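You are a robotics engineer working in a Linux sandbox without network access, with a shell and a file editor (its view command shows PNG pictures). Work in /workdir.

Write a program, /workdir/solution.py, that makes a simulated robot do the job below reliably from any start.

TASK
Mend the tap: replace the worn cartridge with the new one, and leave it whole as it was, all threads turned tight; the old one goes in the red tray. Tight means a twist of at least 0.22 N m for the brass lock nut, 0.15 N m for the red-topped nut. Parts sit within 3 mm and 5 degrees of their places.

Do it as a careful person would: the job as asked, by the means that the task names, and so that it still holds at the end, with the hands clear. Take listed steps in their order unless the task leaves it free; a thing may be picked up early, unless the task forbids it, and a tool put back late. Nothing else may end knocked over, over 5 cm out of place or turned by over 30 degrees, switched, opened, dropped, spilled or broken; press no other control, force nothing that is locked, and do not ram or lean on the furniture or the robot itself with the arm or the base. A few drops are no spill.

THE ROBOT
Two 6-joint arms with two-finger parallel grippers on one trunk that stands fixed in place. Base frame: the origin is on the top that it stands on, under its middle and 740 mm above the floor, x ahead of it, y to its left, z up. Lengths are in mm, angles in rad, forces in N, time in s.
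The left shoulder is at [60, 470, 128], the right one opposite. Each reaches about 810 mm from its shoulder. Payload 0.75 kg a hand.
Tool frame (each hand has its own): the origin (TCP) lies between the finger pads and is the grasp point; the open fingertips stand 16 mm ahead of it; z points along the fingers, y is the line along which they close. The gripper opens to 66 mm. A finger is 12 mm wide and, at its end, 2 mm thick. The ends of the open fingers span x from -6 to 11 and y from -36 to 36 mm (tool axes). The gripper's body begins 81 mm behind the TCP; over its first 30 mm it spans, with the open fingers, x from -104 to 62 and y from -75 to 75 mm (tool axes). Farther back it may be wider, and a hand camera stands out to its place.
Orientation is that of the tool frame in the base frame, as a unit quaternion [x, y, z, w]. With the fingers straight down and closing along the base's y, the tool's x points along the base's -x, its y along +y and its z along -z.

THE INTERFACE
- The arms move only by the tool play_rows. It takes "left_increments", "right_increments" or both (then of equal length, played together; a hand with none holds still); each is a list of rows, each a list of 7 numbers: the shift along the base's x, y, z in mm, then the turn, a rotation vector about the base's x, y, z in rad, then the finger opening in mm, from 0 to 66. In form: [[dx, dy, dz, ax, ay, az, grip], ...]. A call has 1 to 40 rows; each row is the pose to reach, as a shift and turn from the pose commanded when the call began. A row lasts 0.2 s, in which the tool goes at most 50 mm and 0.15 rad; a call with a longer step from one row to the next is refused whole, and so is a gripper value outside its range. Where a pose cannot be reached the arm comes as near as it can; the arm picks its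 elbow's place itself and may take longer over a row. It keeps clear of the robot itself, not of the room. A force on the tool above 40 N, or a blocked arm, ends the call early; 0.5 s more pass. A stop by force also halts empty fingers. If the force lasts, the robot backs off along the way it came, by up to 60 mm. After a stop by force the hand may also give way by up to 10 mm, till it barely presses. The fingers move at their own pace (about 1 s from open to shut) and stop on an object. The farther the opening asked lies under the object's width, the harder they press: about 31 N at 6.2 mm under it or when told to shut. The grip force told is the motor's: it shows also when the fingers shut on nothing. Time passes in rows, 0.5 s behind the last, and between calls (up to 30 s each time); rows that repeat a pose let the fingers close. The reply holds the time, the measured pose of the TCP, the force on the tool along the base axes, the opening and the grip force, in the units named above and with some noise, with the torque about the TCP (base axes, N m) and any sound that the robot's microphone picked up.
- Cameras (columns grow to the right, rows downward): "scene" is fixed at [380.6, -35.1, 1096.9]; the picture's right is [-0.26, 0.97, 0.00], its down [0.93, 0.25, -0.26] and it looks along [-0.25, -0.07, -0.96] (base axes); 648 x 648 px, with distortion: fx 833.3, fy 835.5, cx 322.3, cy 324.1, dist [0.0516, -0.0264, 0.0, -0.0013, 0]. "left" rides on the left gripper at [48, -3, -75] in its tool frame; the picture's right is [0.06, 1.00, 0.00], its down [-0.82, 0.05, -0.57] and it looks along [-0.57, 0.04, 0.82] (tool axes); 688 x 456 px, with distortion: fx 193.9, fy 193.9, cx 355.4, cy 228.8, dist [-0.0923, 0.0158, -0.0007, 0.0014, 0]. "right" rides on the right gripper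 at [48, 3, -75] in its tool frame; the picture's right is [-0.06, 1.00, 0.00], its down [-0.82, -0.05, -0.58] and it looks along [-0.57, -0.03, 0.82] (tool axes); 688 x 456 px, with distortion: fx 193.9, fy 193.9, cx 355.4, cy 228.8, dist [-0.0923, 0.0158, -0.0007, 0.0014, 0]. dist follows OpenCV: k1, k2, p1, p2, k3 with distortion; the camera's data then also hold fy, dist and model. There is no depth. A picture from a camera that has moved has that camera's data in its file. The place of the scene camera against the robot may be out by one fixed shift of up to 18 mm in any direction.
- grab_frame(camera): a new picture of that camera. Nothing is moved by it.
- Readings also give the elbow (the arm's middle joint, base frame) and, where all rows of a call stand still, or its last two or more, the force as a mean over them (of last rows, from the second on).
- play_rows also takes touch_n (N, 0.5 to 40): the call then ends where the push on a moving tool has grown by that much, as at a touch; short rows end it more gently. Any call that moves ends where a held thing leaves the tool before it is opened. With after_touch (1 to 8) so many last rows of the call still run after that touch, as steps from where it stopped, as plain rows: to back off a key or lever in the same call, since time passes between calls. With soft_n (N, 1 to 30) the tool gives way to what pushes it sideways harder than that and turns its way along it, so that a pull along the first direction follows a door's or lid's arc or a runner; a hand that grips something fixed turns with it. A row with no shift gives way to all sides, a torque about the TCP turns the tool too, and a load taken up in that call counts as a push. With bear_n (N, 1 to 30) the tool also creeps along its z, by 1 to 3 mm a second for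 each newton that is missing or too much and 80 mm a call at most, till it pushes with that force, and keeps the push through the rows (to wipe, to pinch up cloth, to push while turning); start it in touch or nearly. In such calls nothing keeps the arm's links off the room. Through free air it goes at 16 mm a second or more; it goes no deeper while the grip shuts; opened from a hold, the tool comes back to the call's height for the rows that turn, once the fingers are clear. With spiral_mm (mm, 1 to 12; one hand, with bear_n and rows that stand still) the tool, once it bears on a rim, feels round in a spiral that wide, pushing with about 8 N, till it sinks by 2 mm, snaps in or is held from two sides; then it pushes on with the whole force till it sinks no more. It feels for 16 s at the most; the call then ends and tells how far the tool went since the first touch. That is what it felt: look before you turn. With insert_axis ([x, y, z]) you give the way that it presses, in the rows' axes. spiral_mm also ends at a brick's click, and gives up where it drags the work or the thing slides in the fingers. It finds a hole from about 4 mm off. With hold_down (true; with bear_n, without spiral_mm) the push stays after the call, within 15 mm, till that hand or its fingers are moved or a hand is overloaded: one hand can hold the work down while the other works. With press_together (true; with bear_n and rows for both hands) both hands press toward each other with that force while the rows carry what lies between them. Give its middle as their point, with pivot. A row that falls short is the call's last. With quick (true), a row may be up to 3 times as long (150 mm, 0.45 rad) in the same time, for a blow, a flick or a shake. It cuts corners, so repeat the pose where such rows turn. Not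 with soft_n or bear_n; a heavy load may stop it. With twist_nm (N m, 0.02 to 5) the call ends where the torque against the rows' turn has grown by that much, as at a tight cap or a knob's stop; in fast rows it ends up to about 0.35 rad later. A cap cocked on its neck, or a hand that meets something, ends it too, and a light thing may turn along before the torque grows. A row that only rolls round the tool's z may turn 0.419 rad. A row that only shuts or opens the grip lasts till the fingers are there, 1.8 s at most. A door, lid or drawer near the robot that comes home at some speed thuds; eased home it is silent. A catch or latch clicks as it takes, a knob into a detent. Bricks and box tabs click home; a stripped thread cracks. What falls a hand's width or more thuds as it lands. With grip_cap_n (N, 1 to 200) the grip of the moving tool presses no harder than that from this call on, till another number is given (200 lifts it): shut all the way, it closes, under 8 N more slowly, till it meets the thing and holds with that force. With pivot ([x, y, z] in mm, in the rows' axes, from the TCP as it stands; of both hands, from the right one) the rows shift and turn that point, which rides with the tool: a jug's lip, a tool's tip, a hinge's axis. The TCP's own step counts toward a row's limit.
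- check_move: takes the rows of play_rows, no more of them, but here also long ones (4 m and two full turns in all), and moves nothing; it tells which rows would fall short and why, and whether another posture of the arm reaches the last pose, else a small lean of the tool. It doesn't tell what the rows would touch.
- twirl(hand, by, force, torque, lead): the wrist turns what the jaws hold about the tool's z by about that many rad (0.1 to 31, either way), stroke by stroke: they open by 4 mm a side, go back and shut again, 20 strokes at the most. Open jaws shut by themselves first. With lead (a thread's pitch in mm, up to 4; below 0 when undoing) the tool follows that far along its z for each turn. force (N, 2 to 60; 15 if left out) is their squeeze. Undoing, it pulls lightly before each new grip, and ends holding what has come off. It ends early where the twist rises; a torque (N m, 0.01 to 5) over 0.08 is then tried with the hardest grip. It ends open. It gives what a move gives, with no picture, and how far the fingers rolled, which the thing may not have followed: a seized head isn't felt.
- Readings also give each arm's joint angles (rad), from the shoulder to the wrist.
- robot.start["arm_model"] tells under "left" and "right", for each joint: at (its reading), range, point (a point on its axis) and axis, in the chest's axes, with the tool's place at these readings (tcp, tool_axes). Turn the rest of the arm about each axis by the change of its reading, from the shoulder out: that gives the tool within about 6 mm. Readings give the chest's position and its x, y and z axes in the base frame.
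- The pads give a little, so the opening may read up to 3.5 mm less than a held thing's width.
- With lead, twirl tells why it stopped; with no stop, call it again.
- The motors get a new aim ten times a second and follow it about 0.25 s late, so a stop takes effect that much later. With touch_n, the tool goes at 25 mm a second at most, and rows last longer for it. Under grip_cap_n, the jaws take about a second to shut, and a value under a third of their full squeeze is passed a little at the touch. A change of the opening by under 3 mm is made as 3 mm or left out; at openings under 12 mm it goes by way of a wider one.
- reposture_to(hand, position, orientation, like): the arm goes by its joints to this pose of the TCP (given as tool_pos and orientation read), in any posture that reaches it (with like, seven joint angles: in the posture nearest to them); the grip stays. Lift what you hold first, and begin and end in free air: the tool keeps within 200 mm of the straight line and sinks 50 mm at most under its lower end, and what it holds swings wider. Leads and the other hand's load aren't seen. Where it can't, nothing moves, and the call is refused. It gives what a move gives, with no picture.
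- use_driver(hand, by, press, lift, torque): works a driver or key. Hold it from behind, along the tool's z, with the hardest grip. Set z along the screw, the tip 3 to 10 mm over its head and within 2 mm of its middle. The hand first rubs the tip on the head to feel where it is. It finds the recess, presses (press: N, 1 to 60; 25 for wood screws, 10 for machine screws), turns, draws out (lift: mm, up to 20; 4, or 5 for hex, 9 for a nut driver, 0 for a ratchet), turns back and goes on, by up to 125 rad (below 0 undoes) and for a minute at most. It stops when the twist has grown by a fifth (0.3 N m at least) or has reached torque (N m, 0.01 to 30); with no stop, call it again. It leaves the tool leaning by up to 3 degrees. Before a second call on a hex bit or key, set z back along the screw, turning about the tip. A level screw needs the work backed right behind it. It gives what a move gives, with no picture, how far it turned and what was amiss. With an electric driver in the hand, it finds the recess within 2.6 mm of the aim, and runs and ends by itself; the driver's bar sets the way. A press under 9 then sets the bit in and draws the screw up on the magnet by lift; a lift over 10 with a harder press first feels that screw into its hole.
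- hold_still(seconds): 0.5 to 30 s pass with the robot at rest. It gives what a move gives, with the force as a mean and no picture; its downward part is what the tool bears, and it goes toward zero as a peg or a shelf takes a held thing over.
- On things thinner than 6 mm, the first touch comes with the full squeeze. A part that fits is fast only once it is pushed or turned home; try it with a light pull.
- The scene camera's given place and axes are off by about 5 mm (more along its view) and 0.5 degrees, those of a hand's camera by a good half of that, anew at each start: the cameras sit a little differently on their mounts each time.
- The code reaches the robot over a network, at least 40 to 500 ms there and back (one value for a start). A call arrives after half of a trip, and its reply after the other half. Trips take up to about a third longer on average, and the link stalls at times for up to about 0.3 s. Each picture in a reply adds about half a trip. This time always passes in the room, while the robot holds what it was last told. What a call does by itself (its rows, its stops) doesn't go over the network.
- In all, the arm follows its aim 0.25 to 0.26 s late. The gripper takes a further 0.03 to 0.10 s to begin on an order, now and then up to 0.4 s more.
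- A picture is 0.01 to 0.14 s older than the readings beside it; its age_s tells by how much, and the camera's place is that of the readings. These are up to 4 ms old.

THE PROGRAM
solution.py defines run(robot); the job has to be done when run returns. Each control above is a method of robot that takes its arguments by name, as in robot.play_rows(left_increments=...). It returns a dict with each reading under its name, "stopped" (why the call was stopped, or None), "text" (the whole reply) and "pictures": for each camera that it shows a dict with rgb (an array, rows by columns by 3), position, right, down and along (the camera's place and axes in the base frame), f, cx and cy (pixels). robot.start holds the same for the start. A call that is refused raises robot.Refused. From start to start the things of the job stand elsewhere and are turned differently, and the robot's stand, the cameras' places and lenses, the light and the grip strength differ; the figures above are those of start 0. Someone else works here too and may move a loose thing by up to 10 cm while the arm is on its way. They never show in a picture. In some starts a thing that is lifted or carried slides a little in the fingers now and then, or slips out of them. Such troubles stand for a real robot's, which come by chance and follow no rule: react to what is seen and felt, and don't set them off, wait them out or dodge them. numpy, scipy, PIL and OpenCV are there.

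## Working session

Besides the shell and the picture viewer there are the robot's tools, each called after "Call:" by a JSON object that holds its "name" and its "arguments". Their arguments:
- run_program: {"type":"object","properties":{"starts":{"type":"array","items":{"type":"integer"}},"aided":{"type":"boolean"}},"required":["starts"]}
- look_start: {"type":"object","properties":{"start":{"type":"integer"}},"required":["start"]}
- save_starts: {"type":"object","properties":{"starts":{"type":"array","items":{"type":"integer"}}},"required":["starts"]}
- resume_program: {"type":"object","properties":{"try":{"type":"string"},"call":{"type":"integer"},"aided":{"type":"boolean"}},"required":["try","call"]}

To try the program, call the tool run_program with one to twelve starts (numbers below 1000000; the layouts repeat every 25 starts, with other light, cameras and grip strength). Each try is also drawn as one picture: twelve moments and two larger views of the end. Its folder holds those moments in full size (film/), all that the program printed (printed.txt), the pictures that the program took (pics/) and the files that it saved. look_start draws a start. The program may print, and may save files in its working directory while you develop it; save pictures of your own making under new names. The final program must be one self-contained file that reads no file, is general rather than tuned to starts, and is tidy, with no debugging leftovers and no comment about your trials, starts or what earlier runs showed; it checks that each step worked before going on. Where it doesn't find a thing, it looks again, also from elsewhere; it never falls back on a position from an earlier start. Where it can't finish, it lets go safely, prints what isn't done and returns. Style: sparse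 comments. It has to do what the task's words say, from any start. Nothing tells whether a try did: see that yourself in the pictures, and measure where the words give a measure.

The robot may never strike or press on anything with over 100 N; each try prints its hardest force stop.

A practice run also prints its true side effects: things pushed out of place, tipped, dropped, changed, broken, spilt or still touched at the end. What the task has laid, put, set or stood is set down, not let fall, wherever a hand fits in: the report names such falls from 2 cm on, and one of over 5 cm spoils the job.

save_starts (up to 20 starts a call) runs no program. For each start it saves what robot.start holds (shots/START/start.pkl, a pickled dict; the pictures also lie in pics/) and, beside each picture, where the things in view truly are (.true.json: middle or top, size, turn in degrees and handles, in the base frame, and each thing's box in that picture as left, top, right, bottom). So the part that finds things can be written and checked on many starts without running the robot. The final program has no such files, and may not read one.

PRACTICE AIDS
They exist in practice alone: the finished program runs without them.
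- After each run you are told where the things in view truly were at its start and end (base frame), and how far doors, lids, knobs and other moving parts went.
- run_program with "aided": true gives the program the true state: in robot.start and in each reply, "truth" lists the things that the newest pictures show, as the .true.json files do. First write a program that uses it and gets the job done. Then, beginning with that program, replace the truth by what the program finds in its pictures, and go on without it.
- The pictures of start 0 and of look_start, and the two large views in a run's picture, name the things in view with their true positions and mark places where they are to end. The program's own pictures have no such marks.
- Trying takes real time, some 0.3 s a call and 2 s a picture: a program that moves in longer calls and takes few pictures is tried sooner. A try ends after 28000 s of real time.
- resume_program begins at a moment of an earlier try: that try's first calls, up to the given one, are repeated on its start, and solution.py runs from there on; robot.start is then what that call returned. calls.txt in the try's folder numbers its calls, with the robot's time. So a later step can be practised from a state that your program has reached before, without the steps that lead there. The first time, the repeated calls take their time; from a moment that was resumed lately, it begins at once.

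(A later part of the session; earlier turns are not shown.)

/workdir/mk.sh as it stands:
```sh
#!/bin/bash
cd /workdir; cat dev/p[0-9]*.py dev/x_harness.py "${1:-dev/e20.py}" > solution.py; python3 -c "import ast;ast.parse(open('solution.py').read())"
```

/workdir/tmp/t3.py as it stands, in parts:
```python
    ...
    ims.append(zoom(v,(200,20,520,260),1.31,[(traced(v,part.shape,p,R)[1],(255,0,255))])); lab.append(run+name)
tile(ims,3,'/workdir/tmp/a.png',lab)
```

Call:
{"name": "run_program", "arguments": {"starts": [312,313,314,315,316,317,318,319,320,321,322,323]}}

```text
start 312: the program ran to its end; ended at 887 s after 510 calls; force stops 0; side effects: none; picture: runs/060_start312/film.png
truly, at the start (base frame, mm): new cartridge middle [188.0, -115.0, 44.0], turned 123.0 degrees; cross handle middle [115.0, -50.0, 138.0], turned 90.0 degrees; gold dome cover middle [115.0, -50.0, 99.0], turned 90.0 degrees; red-topped nut top [-135.0, -50.0, 0.0], turned 90.0 degrees; worn cartridge middle [115.0, -50.0, 120.0], turned 90.0 degrees; scrap tray top [91.0, 180.0, 4.0], turned 95.0 degrees; red tray middle [91.0, 180.0, 15.0], turned 95.0 degrees
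truly, at the end (base frame, mm): new cartridge middle [115.0, -50.0, 120.0], turned 173.0 degrees; cross handle middle [115.0, -50.0, 138.0], turned 90.0 degrees; gold dome cover middle [115.0, -50.0, 99.0], turned 90.0 degrees; red-topped nut top [-135.0, -50.0, 0.0], turned 90.0 degrees; worn cartridge middle [90.0, 182.0, 48.0], turned 49.0 degrees; scrap tray top [91.0, 180.0, 4.0], turned 95.0 degrees; red tray middle [91.0, 180.0, 15.0], turned 95.0 degrees

start 313: the program ran to its end; ended at 339 s after 193 calls; force stops 0; side effects: none; picture: runs/060_start313/film.png
truly, at the start (base frame, mm): new cartridge middle [211.0, 0.0, 44.0], turned 96.0 degrees; cross handle middle [115.0, 50.0, 138.0], turned 90.0 degrees; gold dome cover middle [115.0, 50.0, 99.0], turned 90.0 degrees; red-topped nut top [-135.0, 50.0, 0.0], turned 90.0 degrees; scrap tray top [198.0, 257.0, 4.0], turned 116.0 degrees; red tray middle [198.0, 257.0, 15.0], turned 116.0 degrees
truly, at the end (base frame, mm): new cartridge middle [211.0, 0.0, 44.0], turned 96.0 degrees; cross handle middle [54.0, 231.0, 14.0], turned 141.0 degrees; brass lock nut middle [115.0, 50.0, 95.0], turned 90.0 degrees; gold dome cover middle [111.0, 72.0, 145.0], turned 37.0 degrees; red-topped nut top [-135.0, 50.0, 0.0], turned 90.0 degrees; worn cartridge middle [115.0, 50.0, 120.0], turned 90.0 degrees; scrap tray top [198.0, 257.0, 4.0], turned 116.0 degrees; red tray middle [198.0, 257.0, 15.0], turned 116.0 degrees
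the dome cover slipped in the fingers
the dome cover is not where it was
Stopped: the dome cover was not found
Not done: strip the dome cover, strip the lock nut, scrap the worn cartridge, fit the new cartridge, fit the lock nut, fit the dome cover, fit the cross handle, fit the red-topped nut

start 314: the program ran to its end; ended at 1201 s after 638 calls; force stops 0; side effects: none; picture: runs/060_start314/film.png
truly, at the start (base frame, mm): new cartridge middle [234.0, -137.0, 44.0], turned 72.0 degrees; cross handle middle [115.0, 0.0, 138.0], turned 90.0 degrees; gold dome cover middle [115.0, 0.0, 99.0], turned 90.0 degrees; red-topped nut top [-135.0, 0.0, 0.0], turned 90.0 degrees; scrap tray top [167.0, 210.0, 4.0], turned 110.0 degrees; red tray middle [167.0, 210.0, 15.0], turned 110.0 degrees
truly, at the end (base frame, mm): new cartridge middle [116.0, 0.0, 120.0], turned 72.0 degrees; cross handle middle [105.0, -207.0, 17.0], turned 123.0 degrees; brass lock nut middle [115.0, 0.0, 95.0], turned -146.0 degrees; gold dome cover middle [115.0, 0.0, 99.0], turned 89.0 degrees; red-topped nut top [-135.0, 0.0, 0.0], turned 90.0 degrees; worn cartridge middle [166.0, 213.0, 48.0], turned 61.0 degrees; scrap tray top [167.0, 210.0, 4.0], turned 110.0 degrees; red tray middle [167.0, 210.0, 15.0], turned 110.0 degrees
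the fingers did not close on the cross handle
the cross handle is not where it was
the cross handle is not where it was
the cross handle is not where it was
the cross handle is not where it was
the cross handle is not where it was
the cross handle is not where it was
the cross handle is not where it was
the cross handle is not where it was
Stopped: the cross handle could not be handled
Not done: fit the cross handle, fit the red-topped nut

start 315: the program ran to its end; ended at 1074 s after 529 calls; force stops 0; side effects: none; picture: runs/060_start315/film.png
truly, at the start (base frame, mm): new cartridge middle [46.0, -225.0, 44.0], turned 126.0 degrees; cross handle middle [115.0, 0.0, 138.0], turned 90.0 degrees; gold dome cover middle [115.0, 0.0, 99.0], turned 90.0 degrees; scrap tray top [204.0, 223.0, 4.0], turned 80.0 degrees; red tray middle [204.0, 223.0, 15.0], turned 80.0 degrees
truly, at the end (base frame, mm): cross handle middle [116.0, 1.0, 138.0], turned 90.0 degrees; gold dome cover middle [115.0, 0.0, 99.0], turned 90.0 degrees; worn cartridge middle [202.0, 221.0, 48.0], turned 119.0 degrees; scrap tray top [205.0, 222.0, 4.0], turned 80.0 degrees; red tray middle [205.0, 222.0, 15.0], turned 80.0 degrees

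start 316: the program ran to its end; ended at 926 s after 523 calls; force stops 0; side effects: none; picture: runs/060_start316/film.png
truly, at the start (base frame, mm): new cartridge middle [209.0, -81.0, 44.0], turned 111.0 degrees; cross handle middle [115.0, 0.0, 138.0], turned 90.0 degrees; gold dome cover middle [115.0, 0.0, 99.0], turned 90.0 degrees; red-topped nut top [-135.0, 0.0, 0.0], turned 90.0 degrees; scrap tray top [111.0, 244.0, 4.0], turned 99.0 degrees; red tray middle [111.0, 244.0, 15.0], turned 99.0 degrees
truly, at the end (base frame, mm): new cartridge middle [115.0, 0.0, 120.0], turned 168.0 degrees; cross handle middle [115.0, 1.0, 138.0], turned 91.0 degrees; gold dome cover middle [115.0, 0.0, 99.0], turned 90.0 degrees; red-topped nut top [-135.0, 0.0, 0.0], turned 90.0 degrees; worn cartridge middle [108.0, 249.0, 48.0], turned 95.0 degrees; scrap tray top [111.0, 244.0, 4.0], turned 99.0 degrees; red tray middle [111.0, 244.0, 15.0], turned 99.0 degrees

start 317: the program ran to its end; ended at 827 s after 552 calls; force stops 0; side effects: none; picture: runs/060_start317/film.png
truly, at the start (base frame, mm): new cartridge middle [213.0, -162.0, 44.0], turned 76.0 degrees; cross handle middle [115.0, -100.0, 138.0], turned 90.0 degrees; gold dome cover middle [115.0, -100.0, 99.0], turned 90.0 degrees; red-topped nut top [-135.0, -100.0, 0.0], turned 90.0 degrees; scrap tray top [92.0, 149.0, 4.0], turned 78.0 degrees
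truly, at the end (base frame, mm): new cartridge middle [115.0, -100.0, 120.0], turned 124.0 degrees; cross handle middle [116.0, -99.0, 138.0], turned 90.0 degrees; gold dome cover middle [115.0, -100.0, 99.0], turned 91.0 degrees; red-topped nut top [-135.0, -100.0, 0.0], turned 90.0 degrees; worn cartridge middle [89.0, 146.0, 48.0], turned 120.0 degrees; scrap tray top [92.0, 149.0, 4.0], turned 78.0 degrees; red tray middle [92.0, 149.0, 15.0], turned 78.0 degrees
the fingers did not close on the lock nut

start 318: the program ran to its end; ended at 1306 s after 976 calls; force stops 0; side effects: none; picture: runs/060_start318/film.png
truly, at the start (base frame, mm): new cartridge middle [142.0, 37.0, 44.0], turned 137.0 degrees; cross handle middle [15.0, 100.0, 138.0], turned 90.0 degrees; gold dome cover middle [15.0, 100.0, 99.0], turned 90.0 degrees; scrap tray top [112.0, 272.0, 4.0], turned 102.0 degrees; red tray middle [112.0, 272.0, 15.0], turned 102.0 degrees
truly, at the end (base frame, mm): cross handle middle [15.0, 100.0, 138.0], turned 90.0 degrees; gold dome cover middle [15.0, 100.0, 99.0], turned 96.0 degrees; worn cartridge middle [111.0, 274.0, 48.0], turned 22.0 degrees; scrap tray top [112.0, 272.0, 4.0], turned 102.0 degrees; red tray middle [112.0, 272.0, 15.0], turned 102.0 degrees
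the worn cartridge slipped in the fingers

start 319: the program ran to its end; ended at 760 s after 506 calls; force stops 0; side effects: none; picture: runs/060_start319/film.png
truly, at the start (base frame, mm): new cartridge middle [163.0, -29.0, 44.0], turned -68.0 degrees; cross handle middle [115.0, 100.0, 138.0], turned 90.0 degrees; gold dome cover middle [115.0, 100.0, 99.0], turned 90.0 degrees; scrap tray top [181.0, 299.0, 4.0], turned 62.0 degrees; red tray middle [181.0, 299.0, 15.0], turned 62.0 degrees
truly, at the end (base frame, mm): cross handle middle [115.0, 100.0, 138.0], turned 88.0 degrees; gold dome cover middle [115.0, 100.0, 99.0], turned 90.0 degrees; worn cartridge middle [178.0, 302.0, 48.0], turned 107.0 degrees; scrap tray top [182.0, 299.0, 4.0], turned 62.0 degrees; red tray middle [182.0, 299.0, 15.0], turned 62.0 degrees

start 320: the program ran to its end; ended at 894 s after 538 calls; force stops 0; side effects: none; picture: runs/060_start320/film.png
truly, at the start (base frame, mm): new cartridge middle [196.0, -89.0, 44.0], turned -78.0 degrees; cross handle middle [115.0, 50.0, 138.0], turned 90.0 degrees; gold dome cover middle [115.0, 50.0, 99.0], turned 90.0 degrees; red-topped nut top [-135.0, 50.0, 0.0], turned 90.0 degrees; worn cartridge middle [115.0, 50.0, 120.0], turned 90.0 degrees; scrap tray top [123.0, 288.0, 4.0], turned 106.0 degrees; red tray middle [123.0, 288.0, 15.0], turned 106.0 degrees
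truly, at the end (base frame, mm): cross handle middle [115.0, 50.0, 138.0], turned 91.0 degrees; gold dome cover middle [115.0, 50.0, 99.0], turned 90.0 degrees; red-topped nut top [-135.0, 50.0, 0.0], turned 90.0 degrees; worn cartridge middle [120.0, 289.0, 48.0], turned 61.0 degrees; scrap tray top [123.0, 288.0, 4.0], turned 106.0 degrees; red tray middle [123.0, 288.0, 15.0], turned 106.0 degrees

start 321: the program ran to its end; ended at 885 s after 541 calls; force stops 0; side effects: none; picture: runs/060_start321/film.png
truly, at the start (base frame, mm): new cartridge middle [231.0, -145.0, 44.0], turned -99.0 degrees; cross handle middle [115.0, -100.0, 138.0], turned 90.0 degrees; gold dome cover middle [115.0, -100.0, 99.0], turned 90.0 degrees; worn cartridge middle [115.0, -100.0, 120.0], turned 90.0 degrees; scrap tray top [139.0, 106.0, 4.0], turned 89.0 degrees
truly, at the end (base frame, mm): new cartridge middle [115.0, -100.0, 120.0], turned -19.0 degrees; cross handle middle [115.0, -100.0, 138.0], turned 90.0 degrees; gold dome cover middle [115.0, -100.0, 99.0], turned 90.0 degrees; worn cartridge middle [136.0, 103.0, 48.0], turned 84.0 degrees; scrap tray top [139.0, 106.0, 4.0], turned 89.0 degrees; red tray middle [139.0, 106.0, 15.0], turned 89.0 degrees

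start 322: the program ran to its end; ended at 814 s after 530 calls; force stops 0; side effects: none; picture: runs/060_start322/film.png
truly, at the start (base frame, mm): new cartridge middle [161.0, -91.0, 44.0], turned -58.0 degrees; cross handle middle [115.0, 50.0, 138.0], turned 90.0 degrees; gold dome cover middle [115.0, 50.0, 99.0], turned 90.0 degrees; scrap tray top [190.0, 254.0, 4.0], turned 61.0 degrees; red tray middle [190.0, 254.0, 15.0], turned 61.0 degrees
truly, at the end (base frame, mm): cross handle middle [115.0, 50.0, 138.0], turned 90.0 degrees; gold dome cover middle [115.0, 50.0, 99.0], turned 89.0 degrees; worn cartridge middle [188.0, 252.0, 48.0], turned 107.0 degrees; scrap tray top [190.0, 254.0, 4.0], turned 61.0 degrees; red tray middle [190.0, 254.0, 15.0], turned 61.0 degrees

start 323: the program ran to its end; ended at 808 s after 515 calls; force stops 0; side effects: none; picture: runs/060_start323/film.png
truly, at the start (base frame, mm): new cartridge middle [124.0, -171.0, 44.0], turned 16.0 degrees; cross handle middle [115.0, 0.0, 138.0], turned 90.0 degrees; gold dome cover middle [115.0, 0.0, 99.0], turned 90.0 degrees; worn cartridge middle [115.0, 0.0, 120.0], turned 90.0 degrees; scrap tray top [191.0, 227.0, 4.0], turned 124.0 degrees; red tray middle [191.0, 227.0, 15.0], turned 124.0 degrees
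truly, at the end (base frame, mm): new cartridge middle [115.0, 0.0, 120.0], turned 15.0 degrees; cross handle middle [116.0, 1.0, 138.0], turned 90.0 degrees; brass lock nut middle [115.0, 0.0, 95.0], turned -84.0 degrees; gold dome cover middle [115.0, 0.0, 99.0], turned 90.0 degrees; worn cartridge middle [191.0, 228.0, 48.0], turned 78.0 degrees; scrap tray top [192.0, 227.0, 4.0], turned 124.0 degrees; red tray middle [192.0, 227.0, 15.0], turned 124.0 degrees
```

View /workdir/runs/060_start313/film.png

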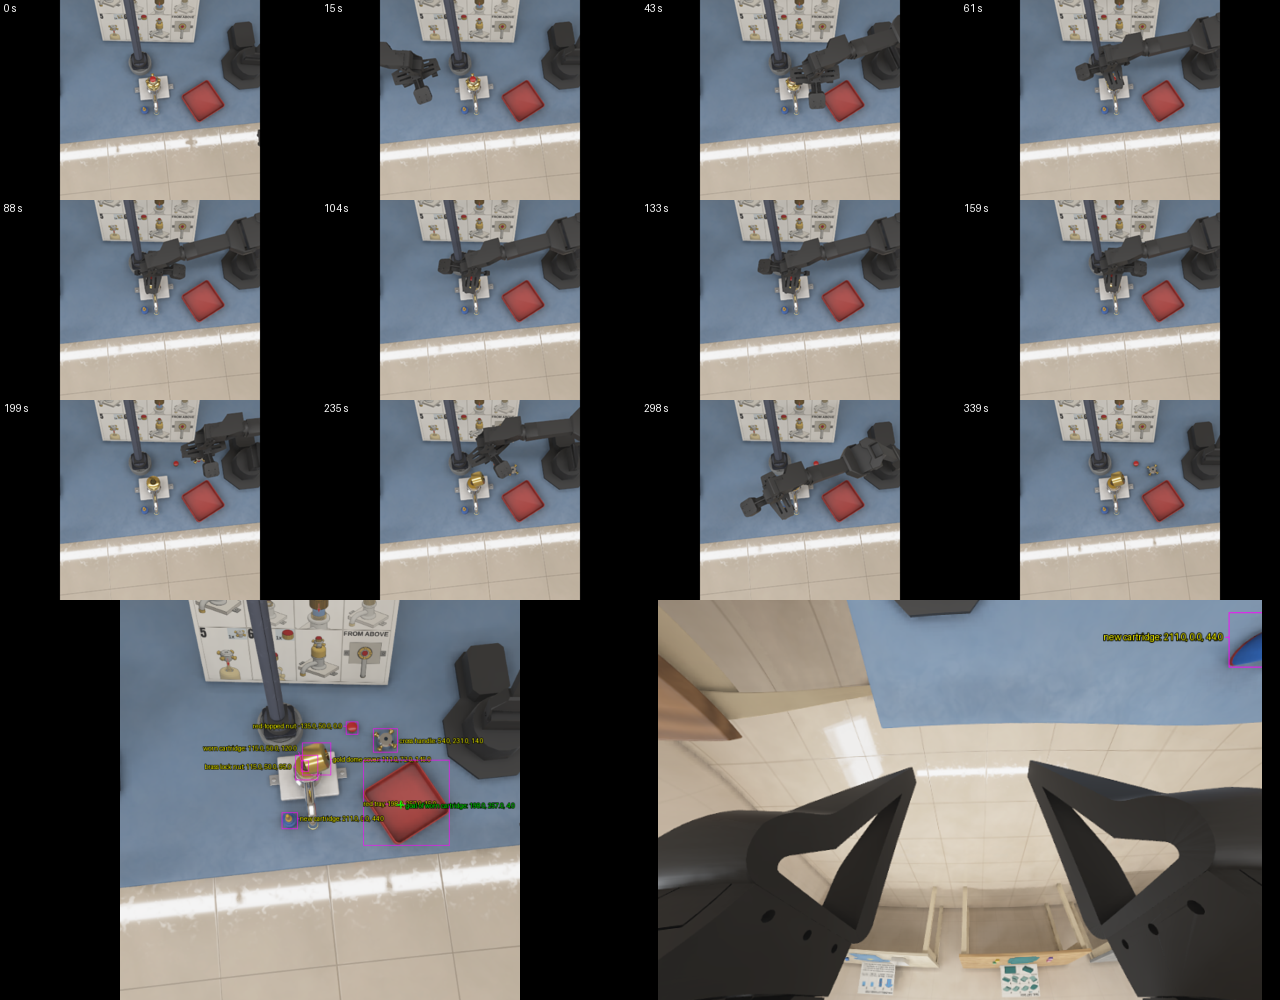

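View /workdir/runs/060_start314/film.png

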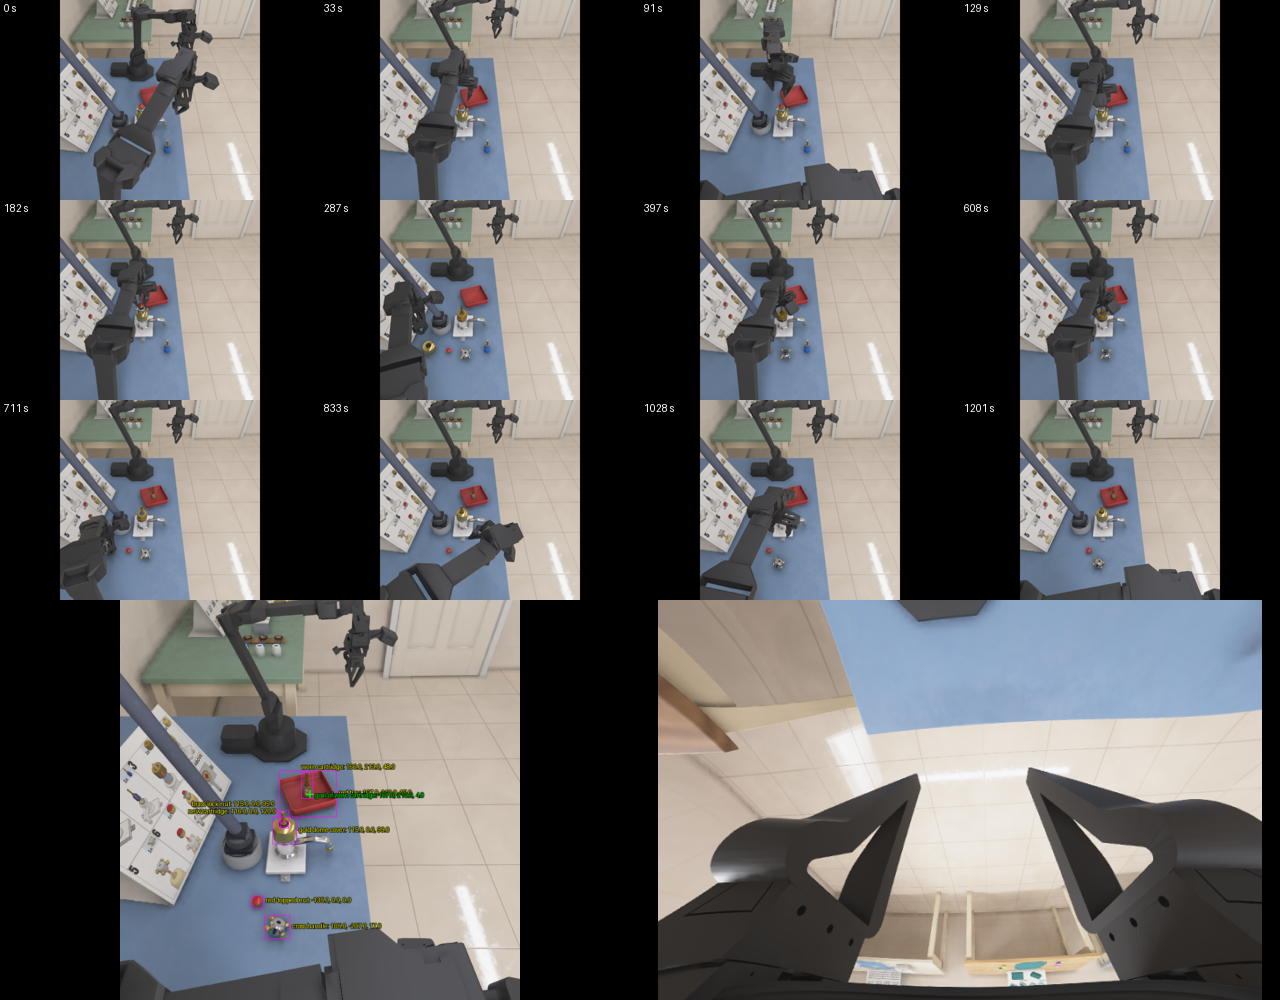

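```bash
cd /workdir; ls runs/060_start313 runs/060_start313/pics | head -80; grep -n grab runs/060_start313/calls.txt | tail -22; ls runs/060_start314/pics | grep png | tail -40
```

```text
runs/060_start313:
calls.txt
film
film.png
pics
printed.txt
solution.py

runs/060_start313/pics:
000_left.json
000_left.png
000_right.json
000_right.png
000_scene.json
000_scene.png
003_scene.json
003_scene.png
007_right.json
007_right.png
011_right.json
011_right.png
014_right.json
014_right.png
018_right.json
018_right.png
022_right.json
022_right.png
029_left.json
029_left.png
032_left.json
032_left.png
036_left.json
036_left.png
040_left.json
040_left.png
044_left.json
044_left.png
048_left.json
048_left.png
052_left.json
052_left.png
126_left.json
126_left.png
130_left.json
130_left.png
152_left.json
152_left.png
156_left.json
156_left.png
172_left.json
172_left.png
175_left.json
175_left.png
181_left.json
181_left.png
188_left.json
188_left.png
191_left.json
191_left.png
194_left.json
194_left.png
196_left.json
196_left.png
200_left.json
200_left.png
202_left.json
202_left.png
204_left.json
204_left.png
206_left.json
206_left.png
212_right.json
212_right.png
214_right.json
214_right.png
217_right.json
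217_right.png
219_right.json
219_right.png
221_right.json
41:41 78.0 s grab_frame
101:101 177.8 s grab_frame
105:105 183.9 s grab_frame
124:124 213.0 s grab_frame
128:128 220.0 s grab_frame
142:142 242.4 s grab_frame
145:145 246.1 s grab_frame
150:150 257.2 s grab_frame
156:156 268.6 s grab_frame
159:159 272.5 s grab_frame
162:162 276.7 s grab_frame
164:164 279.2 s grab_frame
167:167 284.3 s grab_frame
169:169 287.7 s grab_frame
171:171 291.6 s grab_frame
173:173 296.6 s grab_frame
178:178 309.0 s grab_frame
180:180 311.6 s grab_frame
182:182 316.1 s grab_frame
184:184 319.8 s grab_frame
186:186 323.9 s grab_frame
188:188 328.8 s grab_frame
332_right.png
348_right.png
352_right.png
361_right.png
470_right.png
475_right.png
484_right.png
515_right.png
519_right.png
530_right.png
534_right.png
539_right.png
546_right.png
554_right.png
557_right.png
562_right.png
570_right.png
577_right.png
580_right.png
586_right.png
591_right.png
597_right.png
600_right.png
606_right.png
613_right.png
620_right.png
623_right.png
629_right.png
636_right.png
643_right.png
646_right.png
652_right.png
659_right.png
662_right.png
667_right.png
672_right.png
679_right.png
682_right.png
687_right.png
692_right.png
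```

```bash
cd /workdir; cat > tmp/mont.py <<'E'
import sys, cv2, numpy as np
# mont.py run cols scale pic[:x0,y0,x1,y1]...
run, cols, scale = sys.argv[1], int(sys.argv[2]), float(sys.argv[3])
import glob
ims = []
for a in sys.argv[4:]:
    n, *box = a.split(':')
    f = glob.glob('/workdir/runs/%s/pics/%03d_*.png' % (run, int(n)))[0]
    im = cv2.imread(f)
    if box:
        x0, y0, x1, y1 = map(int, box[0].split(',')); im = im[y0:y1, x0:x1]
    im = cv2.resize(im, None, fx=scale, fy=scale, interpolation=cv2.INTER_CUBIC)
    cv2.putText(im, n, (5, 20), 0, 0.7, (0, 255, 255), 2); ims.append(im)
h, w = max(i.shape[0] for i in ims), max(i.shape[1] for i in ims)
out = np.zeros((h * ((len(ims) + cols - 1) // cols), w * cols, 3), np.uint8)
for k, i in enumerate(ims): out[k // cols * h:k // cols * h + i.shape[0], k % cols * w:k % cols * w + i.shape[1]] = i
cv2.imwrite('/workdir/tmp/a.png', out)
E
python3 tmp/mont.py 060_start313 2 1 156 172 175 181 188 191; sed -n 120,150p runs/060_start313/calls.txt; ls runs/060_start313/film
```

```text
120 208.3 s play_rows
121 209.3 s play_rows
122 210.6 s play_rows
123 212.8 s play_rows
124 213.0 s grab_frame
125 215.3 s play_rows
126 218.2 s play_rows
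127 219.8 s play_rows
128 220.0 s grab_frame
129 221.3 s play_rows
130 222.6 s play_rows
131 223.8 s play_rows
132 225.1 s play_rows
133 226.8 s play_rows
134 228.5 s play_rows
135 231.9 s play_rows
136 234.6 s play_rows
137 235.7 s play_rows
138 237.5 s play_rows
139 238.8 s play_rows
140 241.0 s play_rows
141 242.3 s play_rows
142 242.4 s grab_frame
143 244.1 s play_rows
144 246.0 s play_rows
145 246.1 s grab_frame
146 251.7 s play_rows
147 253.0 s play_rows
148 254.8 s play_rows
149 257.1 s play_rows
150 257.2 s grab_frame
00_0s.png
01_15s.png
02_43s.png
03_61s.png
04_88s.png
05_104s.png
06_133s.png
07_159s.png
08_199s.png
09_235s.png
10_298s.png
11_339s.png
```

View /workdir/tmp/a.png

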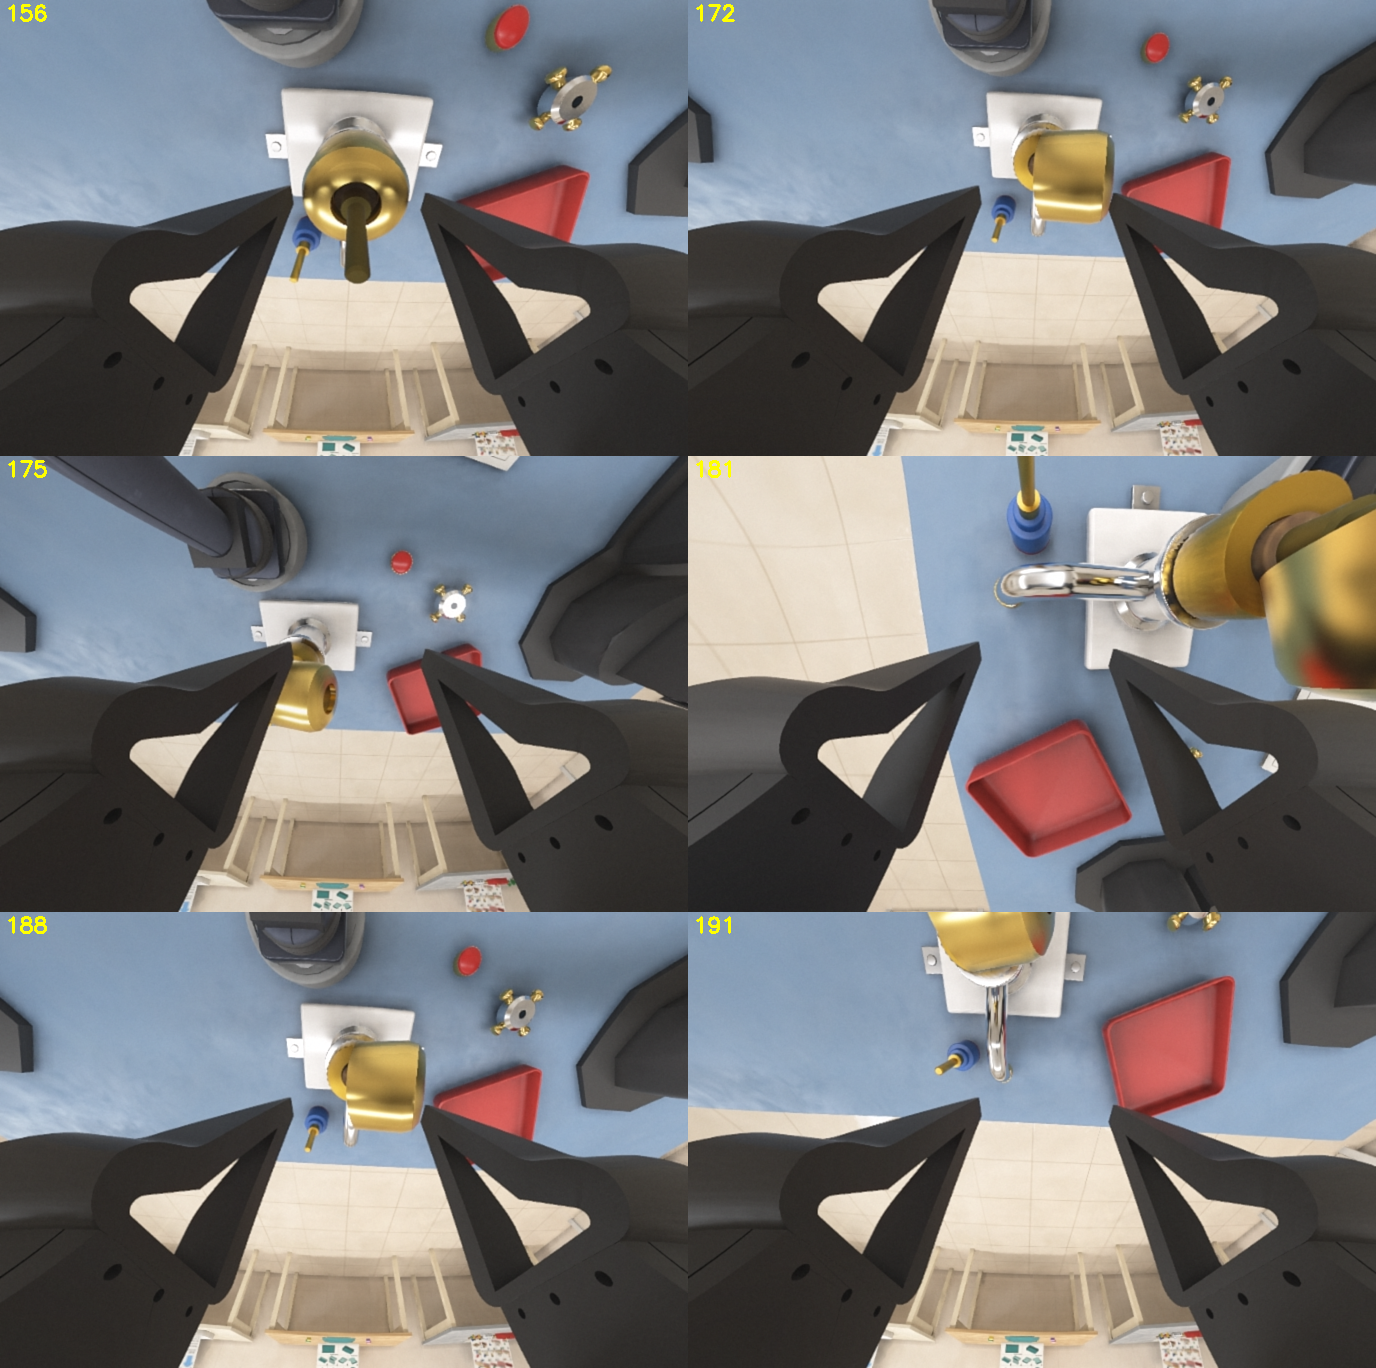

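```bash
cd /workdir; python3 tmp/mont.py 060_start314 3 0.75 515 519 530 534 539 546 554 557 562 570 577 580; ls runs/060_start314/pics | grep png | tr '\n' ' '; ./mk.sh
```

```text
000_left.png 000_right.png 000_scene.png 004_scene.png 008_right.png 012_right.png 015_right.png 019_right.png 023_right.png 027_right.png 034_left.png 037_left.png 041_left.png 045_left.png 049_left.png 053_left.png 061_right.png 131_right.png 135_right.png 159_right.png 163_right.png 175_right.png 187_right.png 193_right.png 286_right.png 292_left.png 302_left.png 317_left.png 322_right.png 332_right.png 348_right.png 352_right.png 361_right.png 470_right.png 475_right.png 484_right.png 515_right.png 519_right.png 530_right.png 534_right.png 539_right.png 546_right.png 554_right.png 557_right.png 562_right.png 570_right.png 577_right.png 580_right.png 586_right.png 591_right.png 597_right.png 600_right.png 606_right.png 613_right.png 620_right.png 623_right.png 629_right.png 636_right.png 643_right.png 646_right.png 652_right.png 659_right.png 662_right.png 667_right.png 672_right.png 679_right.png 682_right.png 687_right.png 692_right.png 
```

View /workdir/tmp/a.png

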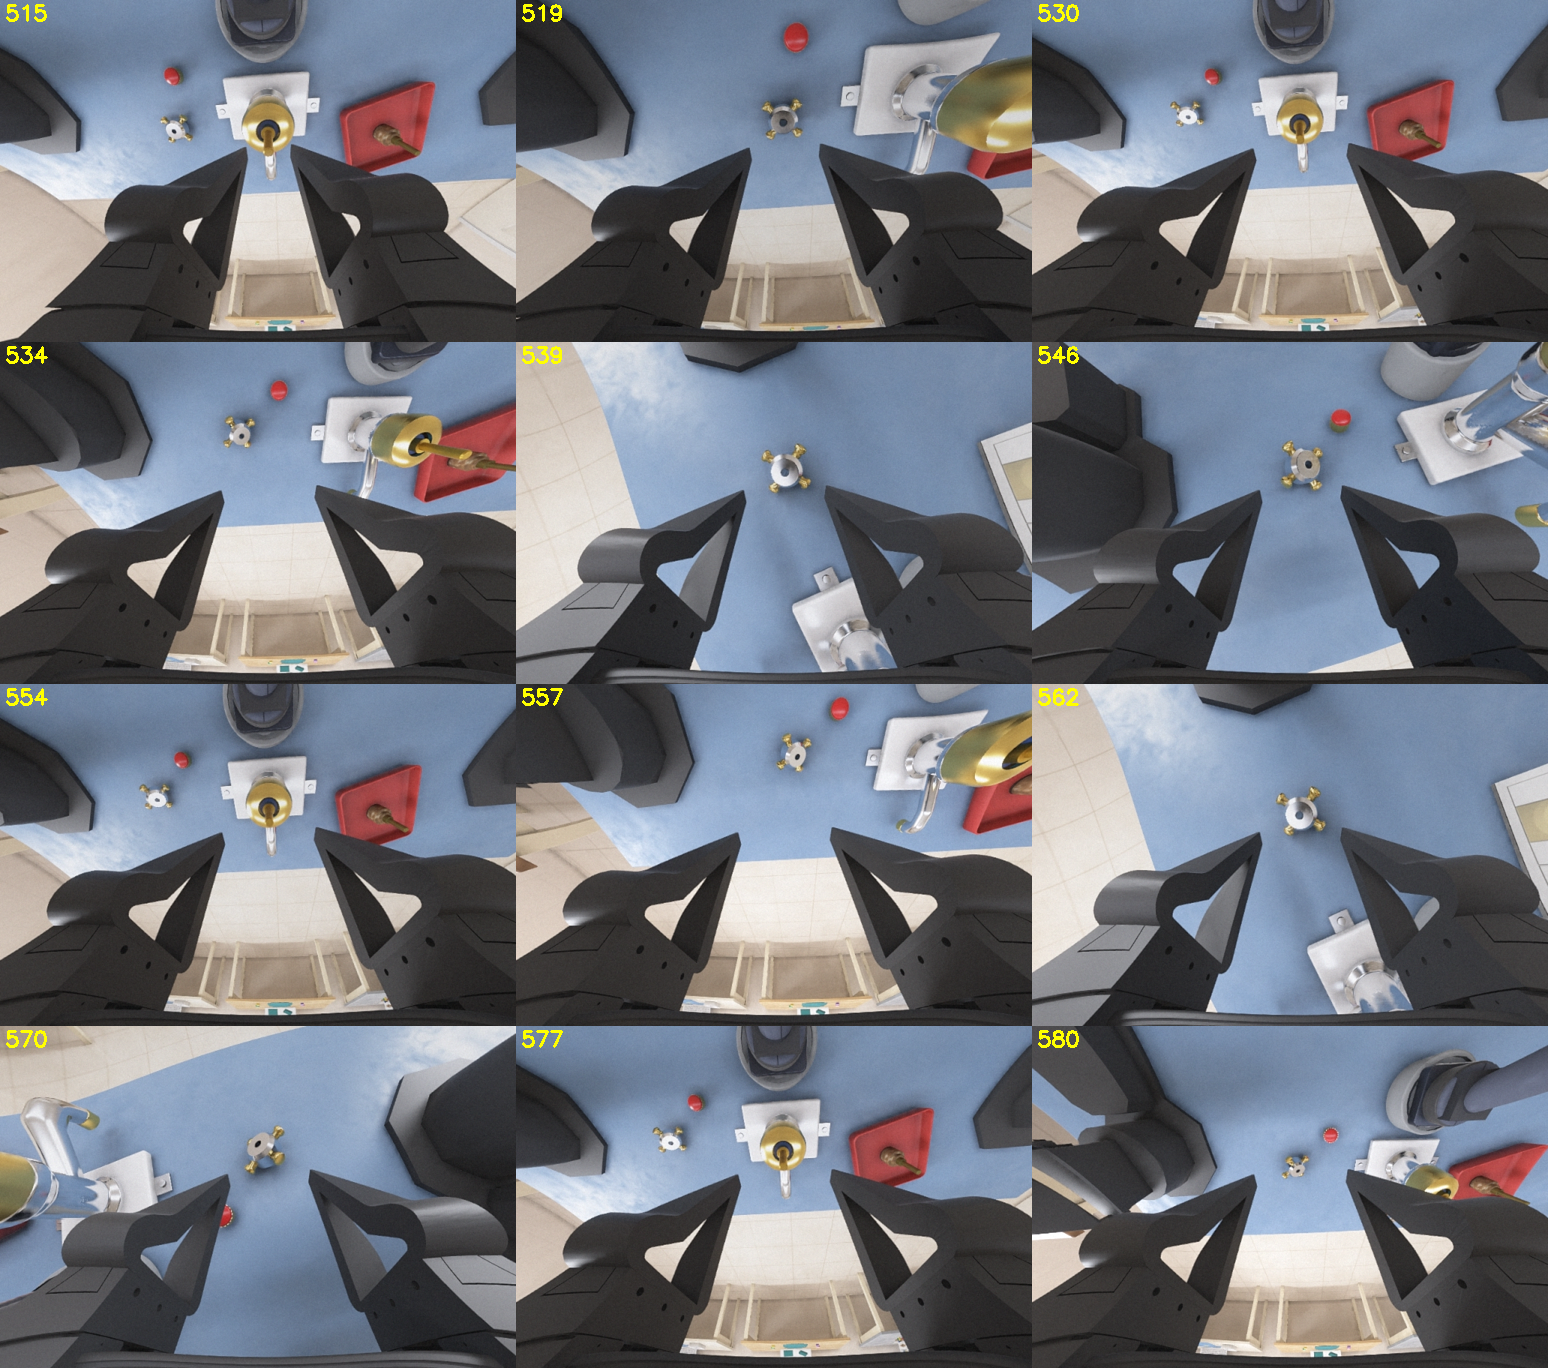

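Call:
{"name": "run_program", "arguments": {"starts": [313,314], "aided": true}}

```text
start 313: the program ran to its end; ended at 803 s after 501 calls; force stops 0; side effects: none; picture: runs/061_start313/film.png
truly, at the start (base frame, mm): new cartridge middle [211.0, 0.0, 44.0], turned 96.0 degrees; cross handle middle [115.0, 50.0, 138.0], turned 90.0 degrees; gold dome cover middle [115.0, 50.0, 99.0], turned 90.0 degrees; red-topped nut top [-135.0, 50.0, 0.0], turned 90.0 degrees; scrap tray top [198.0, 257.0, 4.0], turned 116.0 degrees; red tray middle [198.0, 257.0, 15.0], turned 116.0 degrees
truly, at the end (base frame, mm): cross handle middle [115.0, 50.0, 138.0], turned 90.0 degrees; gold dome cover middle [115.0, 50.0, 99.0], turned 91.0 degrees; red-topped nut top [-135.0, 50.0, 0.0], turned 90.0 degrees; worn cartridge middle [198.0, 260.0, 48.0], turned 67.0 degrees; scrap tray top [198.0, 256.0, 4.0], turned 116.0 degrees; red tray middle [198.0, 256.0, 15.0], turned 116.0 degrees
0 strip red-topped nut   from call  38  t=178 real=167 at=[-100.3  110.4   -0.1] axis=[0.1 0.3]
1 strip cross handle     from call 100  t=214 real=202 at=[-61.  182.5  -0. ] axis=[0.1 0.4]
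2 strip dome cover       from call 123  t=255 real=241 at=[-150.8   80.6   -0.1] axis=[-0.2  0.6]
3 strip lock nut         from call 150  t=374 real=338 at=[130.   69.2  -0.2] axis=[0.1 0.6]
4 scrap worn cartridge   from call 217  t=414 real=364 at=[ 84.6 210.4   4.1] axis=[-0.5  0.3]
5 fit new cartridge      from call 244  t=450 real=391 at=[-0.6  0.2 76.1] axis=[0. 0.]
6 fit lock nut           from call 270  t=582 real=533 at=[-0.   0.3 80.7] axis=[0.1 0.6]
7 fit dome cover         from call 353  t=640 real=589 at=[-0.7  0.3 80.4] axis=[-0.2  0.6]
8 fit cross handle       from call 393  t=680 real=632 at=[ -0.2   0.3 124.2] axis=[0.1 0.4]
9 fit red-topped nut     from call 423  t=792 real=780 at=[ -0.1   0.4 152.6] axis=[0.1 0.3]
end at call 496

start 314: the program ran to its end; ended at 929 s after 573 calls; force stops 0; side effects: none; picture: runs/061_start314/film.png
truly, at the start (base frame, mm): new cartridge middle [234.0, -137.0, 44.0], turned 72.0 degrees; cross handle middle [115.0, 0.0, 138.0], turned 90.0 degrees; gold dome cover middle [115.0, 0.0, 99.0], turned 90.0 degrees; red-topped nut top [-135.0, 0.0, 0.0], turned 90.0 degrees; scrap tray top [167.0, 210.0, 4.0], turned 110.0 degrees; red tray middle [167.0, 210.0, 15.0], turned 110.0 degrees
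truly, at the end (base frame, mm): new cartridge middle [115.0, 0.0, 120.0], turned 72.0 degrees; cross handle middle [115.0, 0.0, 138.0], turned 90.0 degrees; brass lock nut middle [115.0, 0.0, 95.0], turned -139.0 degrees; gold dome cover middle [115.0, 0.0, 99.0], turned 91.0 degrees; red-topped nut top [-135.0, 0.0, 0.0], turned 90.0 degrees; worn cartridge middle [164.0, 213.0, 48.0], turned 61.0 degrees; scrap tray top [167.0, 210.0, 4.0], turned 110.0 degrees; red tray middle [167.0, 210.0, 15.0], turned 110.0 degrees
0 strip red-topped nut   from call  41  t=200 real=187 at=[ -59.8 -137.5   -0.1] axis=[-0.4 -0.2]
1 strip cross handle     from call 100  t=240 real=227 at=[  20.3 -157.5   -0. ] axis=[0.3 0.1]
2 strip dome cover       from call 126  t=284 real=269 at=[-150.  -128.8   -0. ] axis=[-0.4  0.1]
3 strip lock nut         from call 153  t=446 real=387 at=[ -59.9 -218.5   -0.2] axis=[ 0.1 -0.1]
4 scrap worn cartridge   from call 256  t=494 real=431 at=[ 48.7 214.1   4.1] axis=[-0.4  0.7]
5 fit new cartridge      from call 285  t=540 real=474 at=[-0.3 -0.2 75.5] axis=[0. 0.]
6 fit lock nut           from call 314  t=706 real=648 at=[ 0.2 -0.4 79.3] axis=[ 0.1 -0.1]
7 fit dome cover         from call 425  t=763 real=705 at=[-0.6 -0.  80. ] axis=[-0.4  0.1]
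8 fit cross handle       from call 465  t=801 real=746 at=[ -0.6  -0.2 123.9] axis=[0.3 0.1]
9 fit red-topped nut     from call 492  t=917 real=859 at=[ -0.8   0.4 153.6] axis=[-0.4 -0.2]
end at call 568
```

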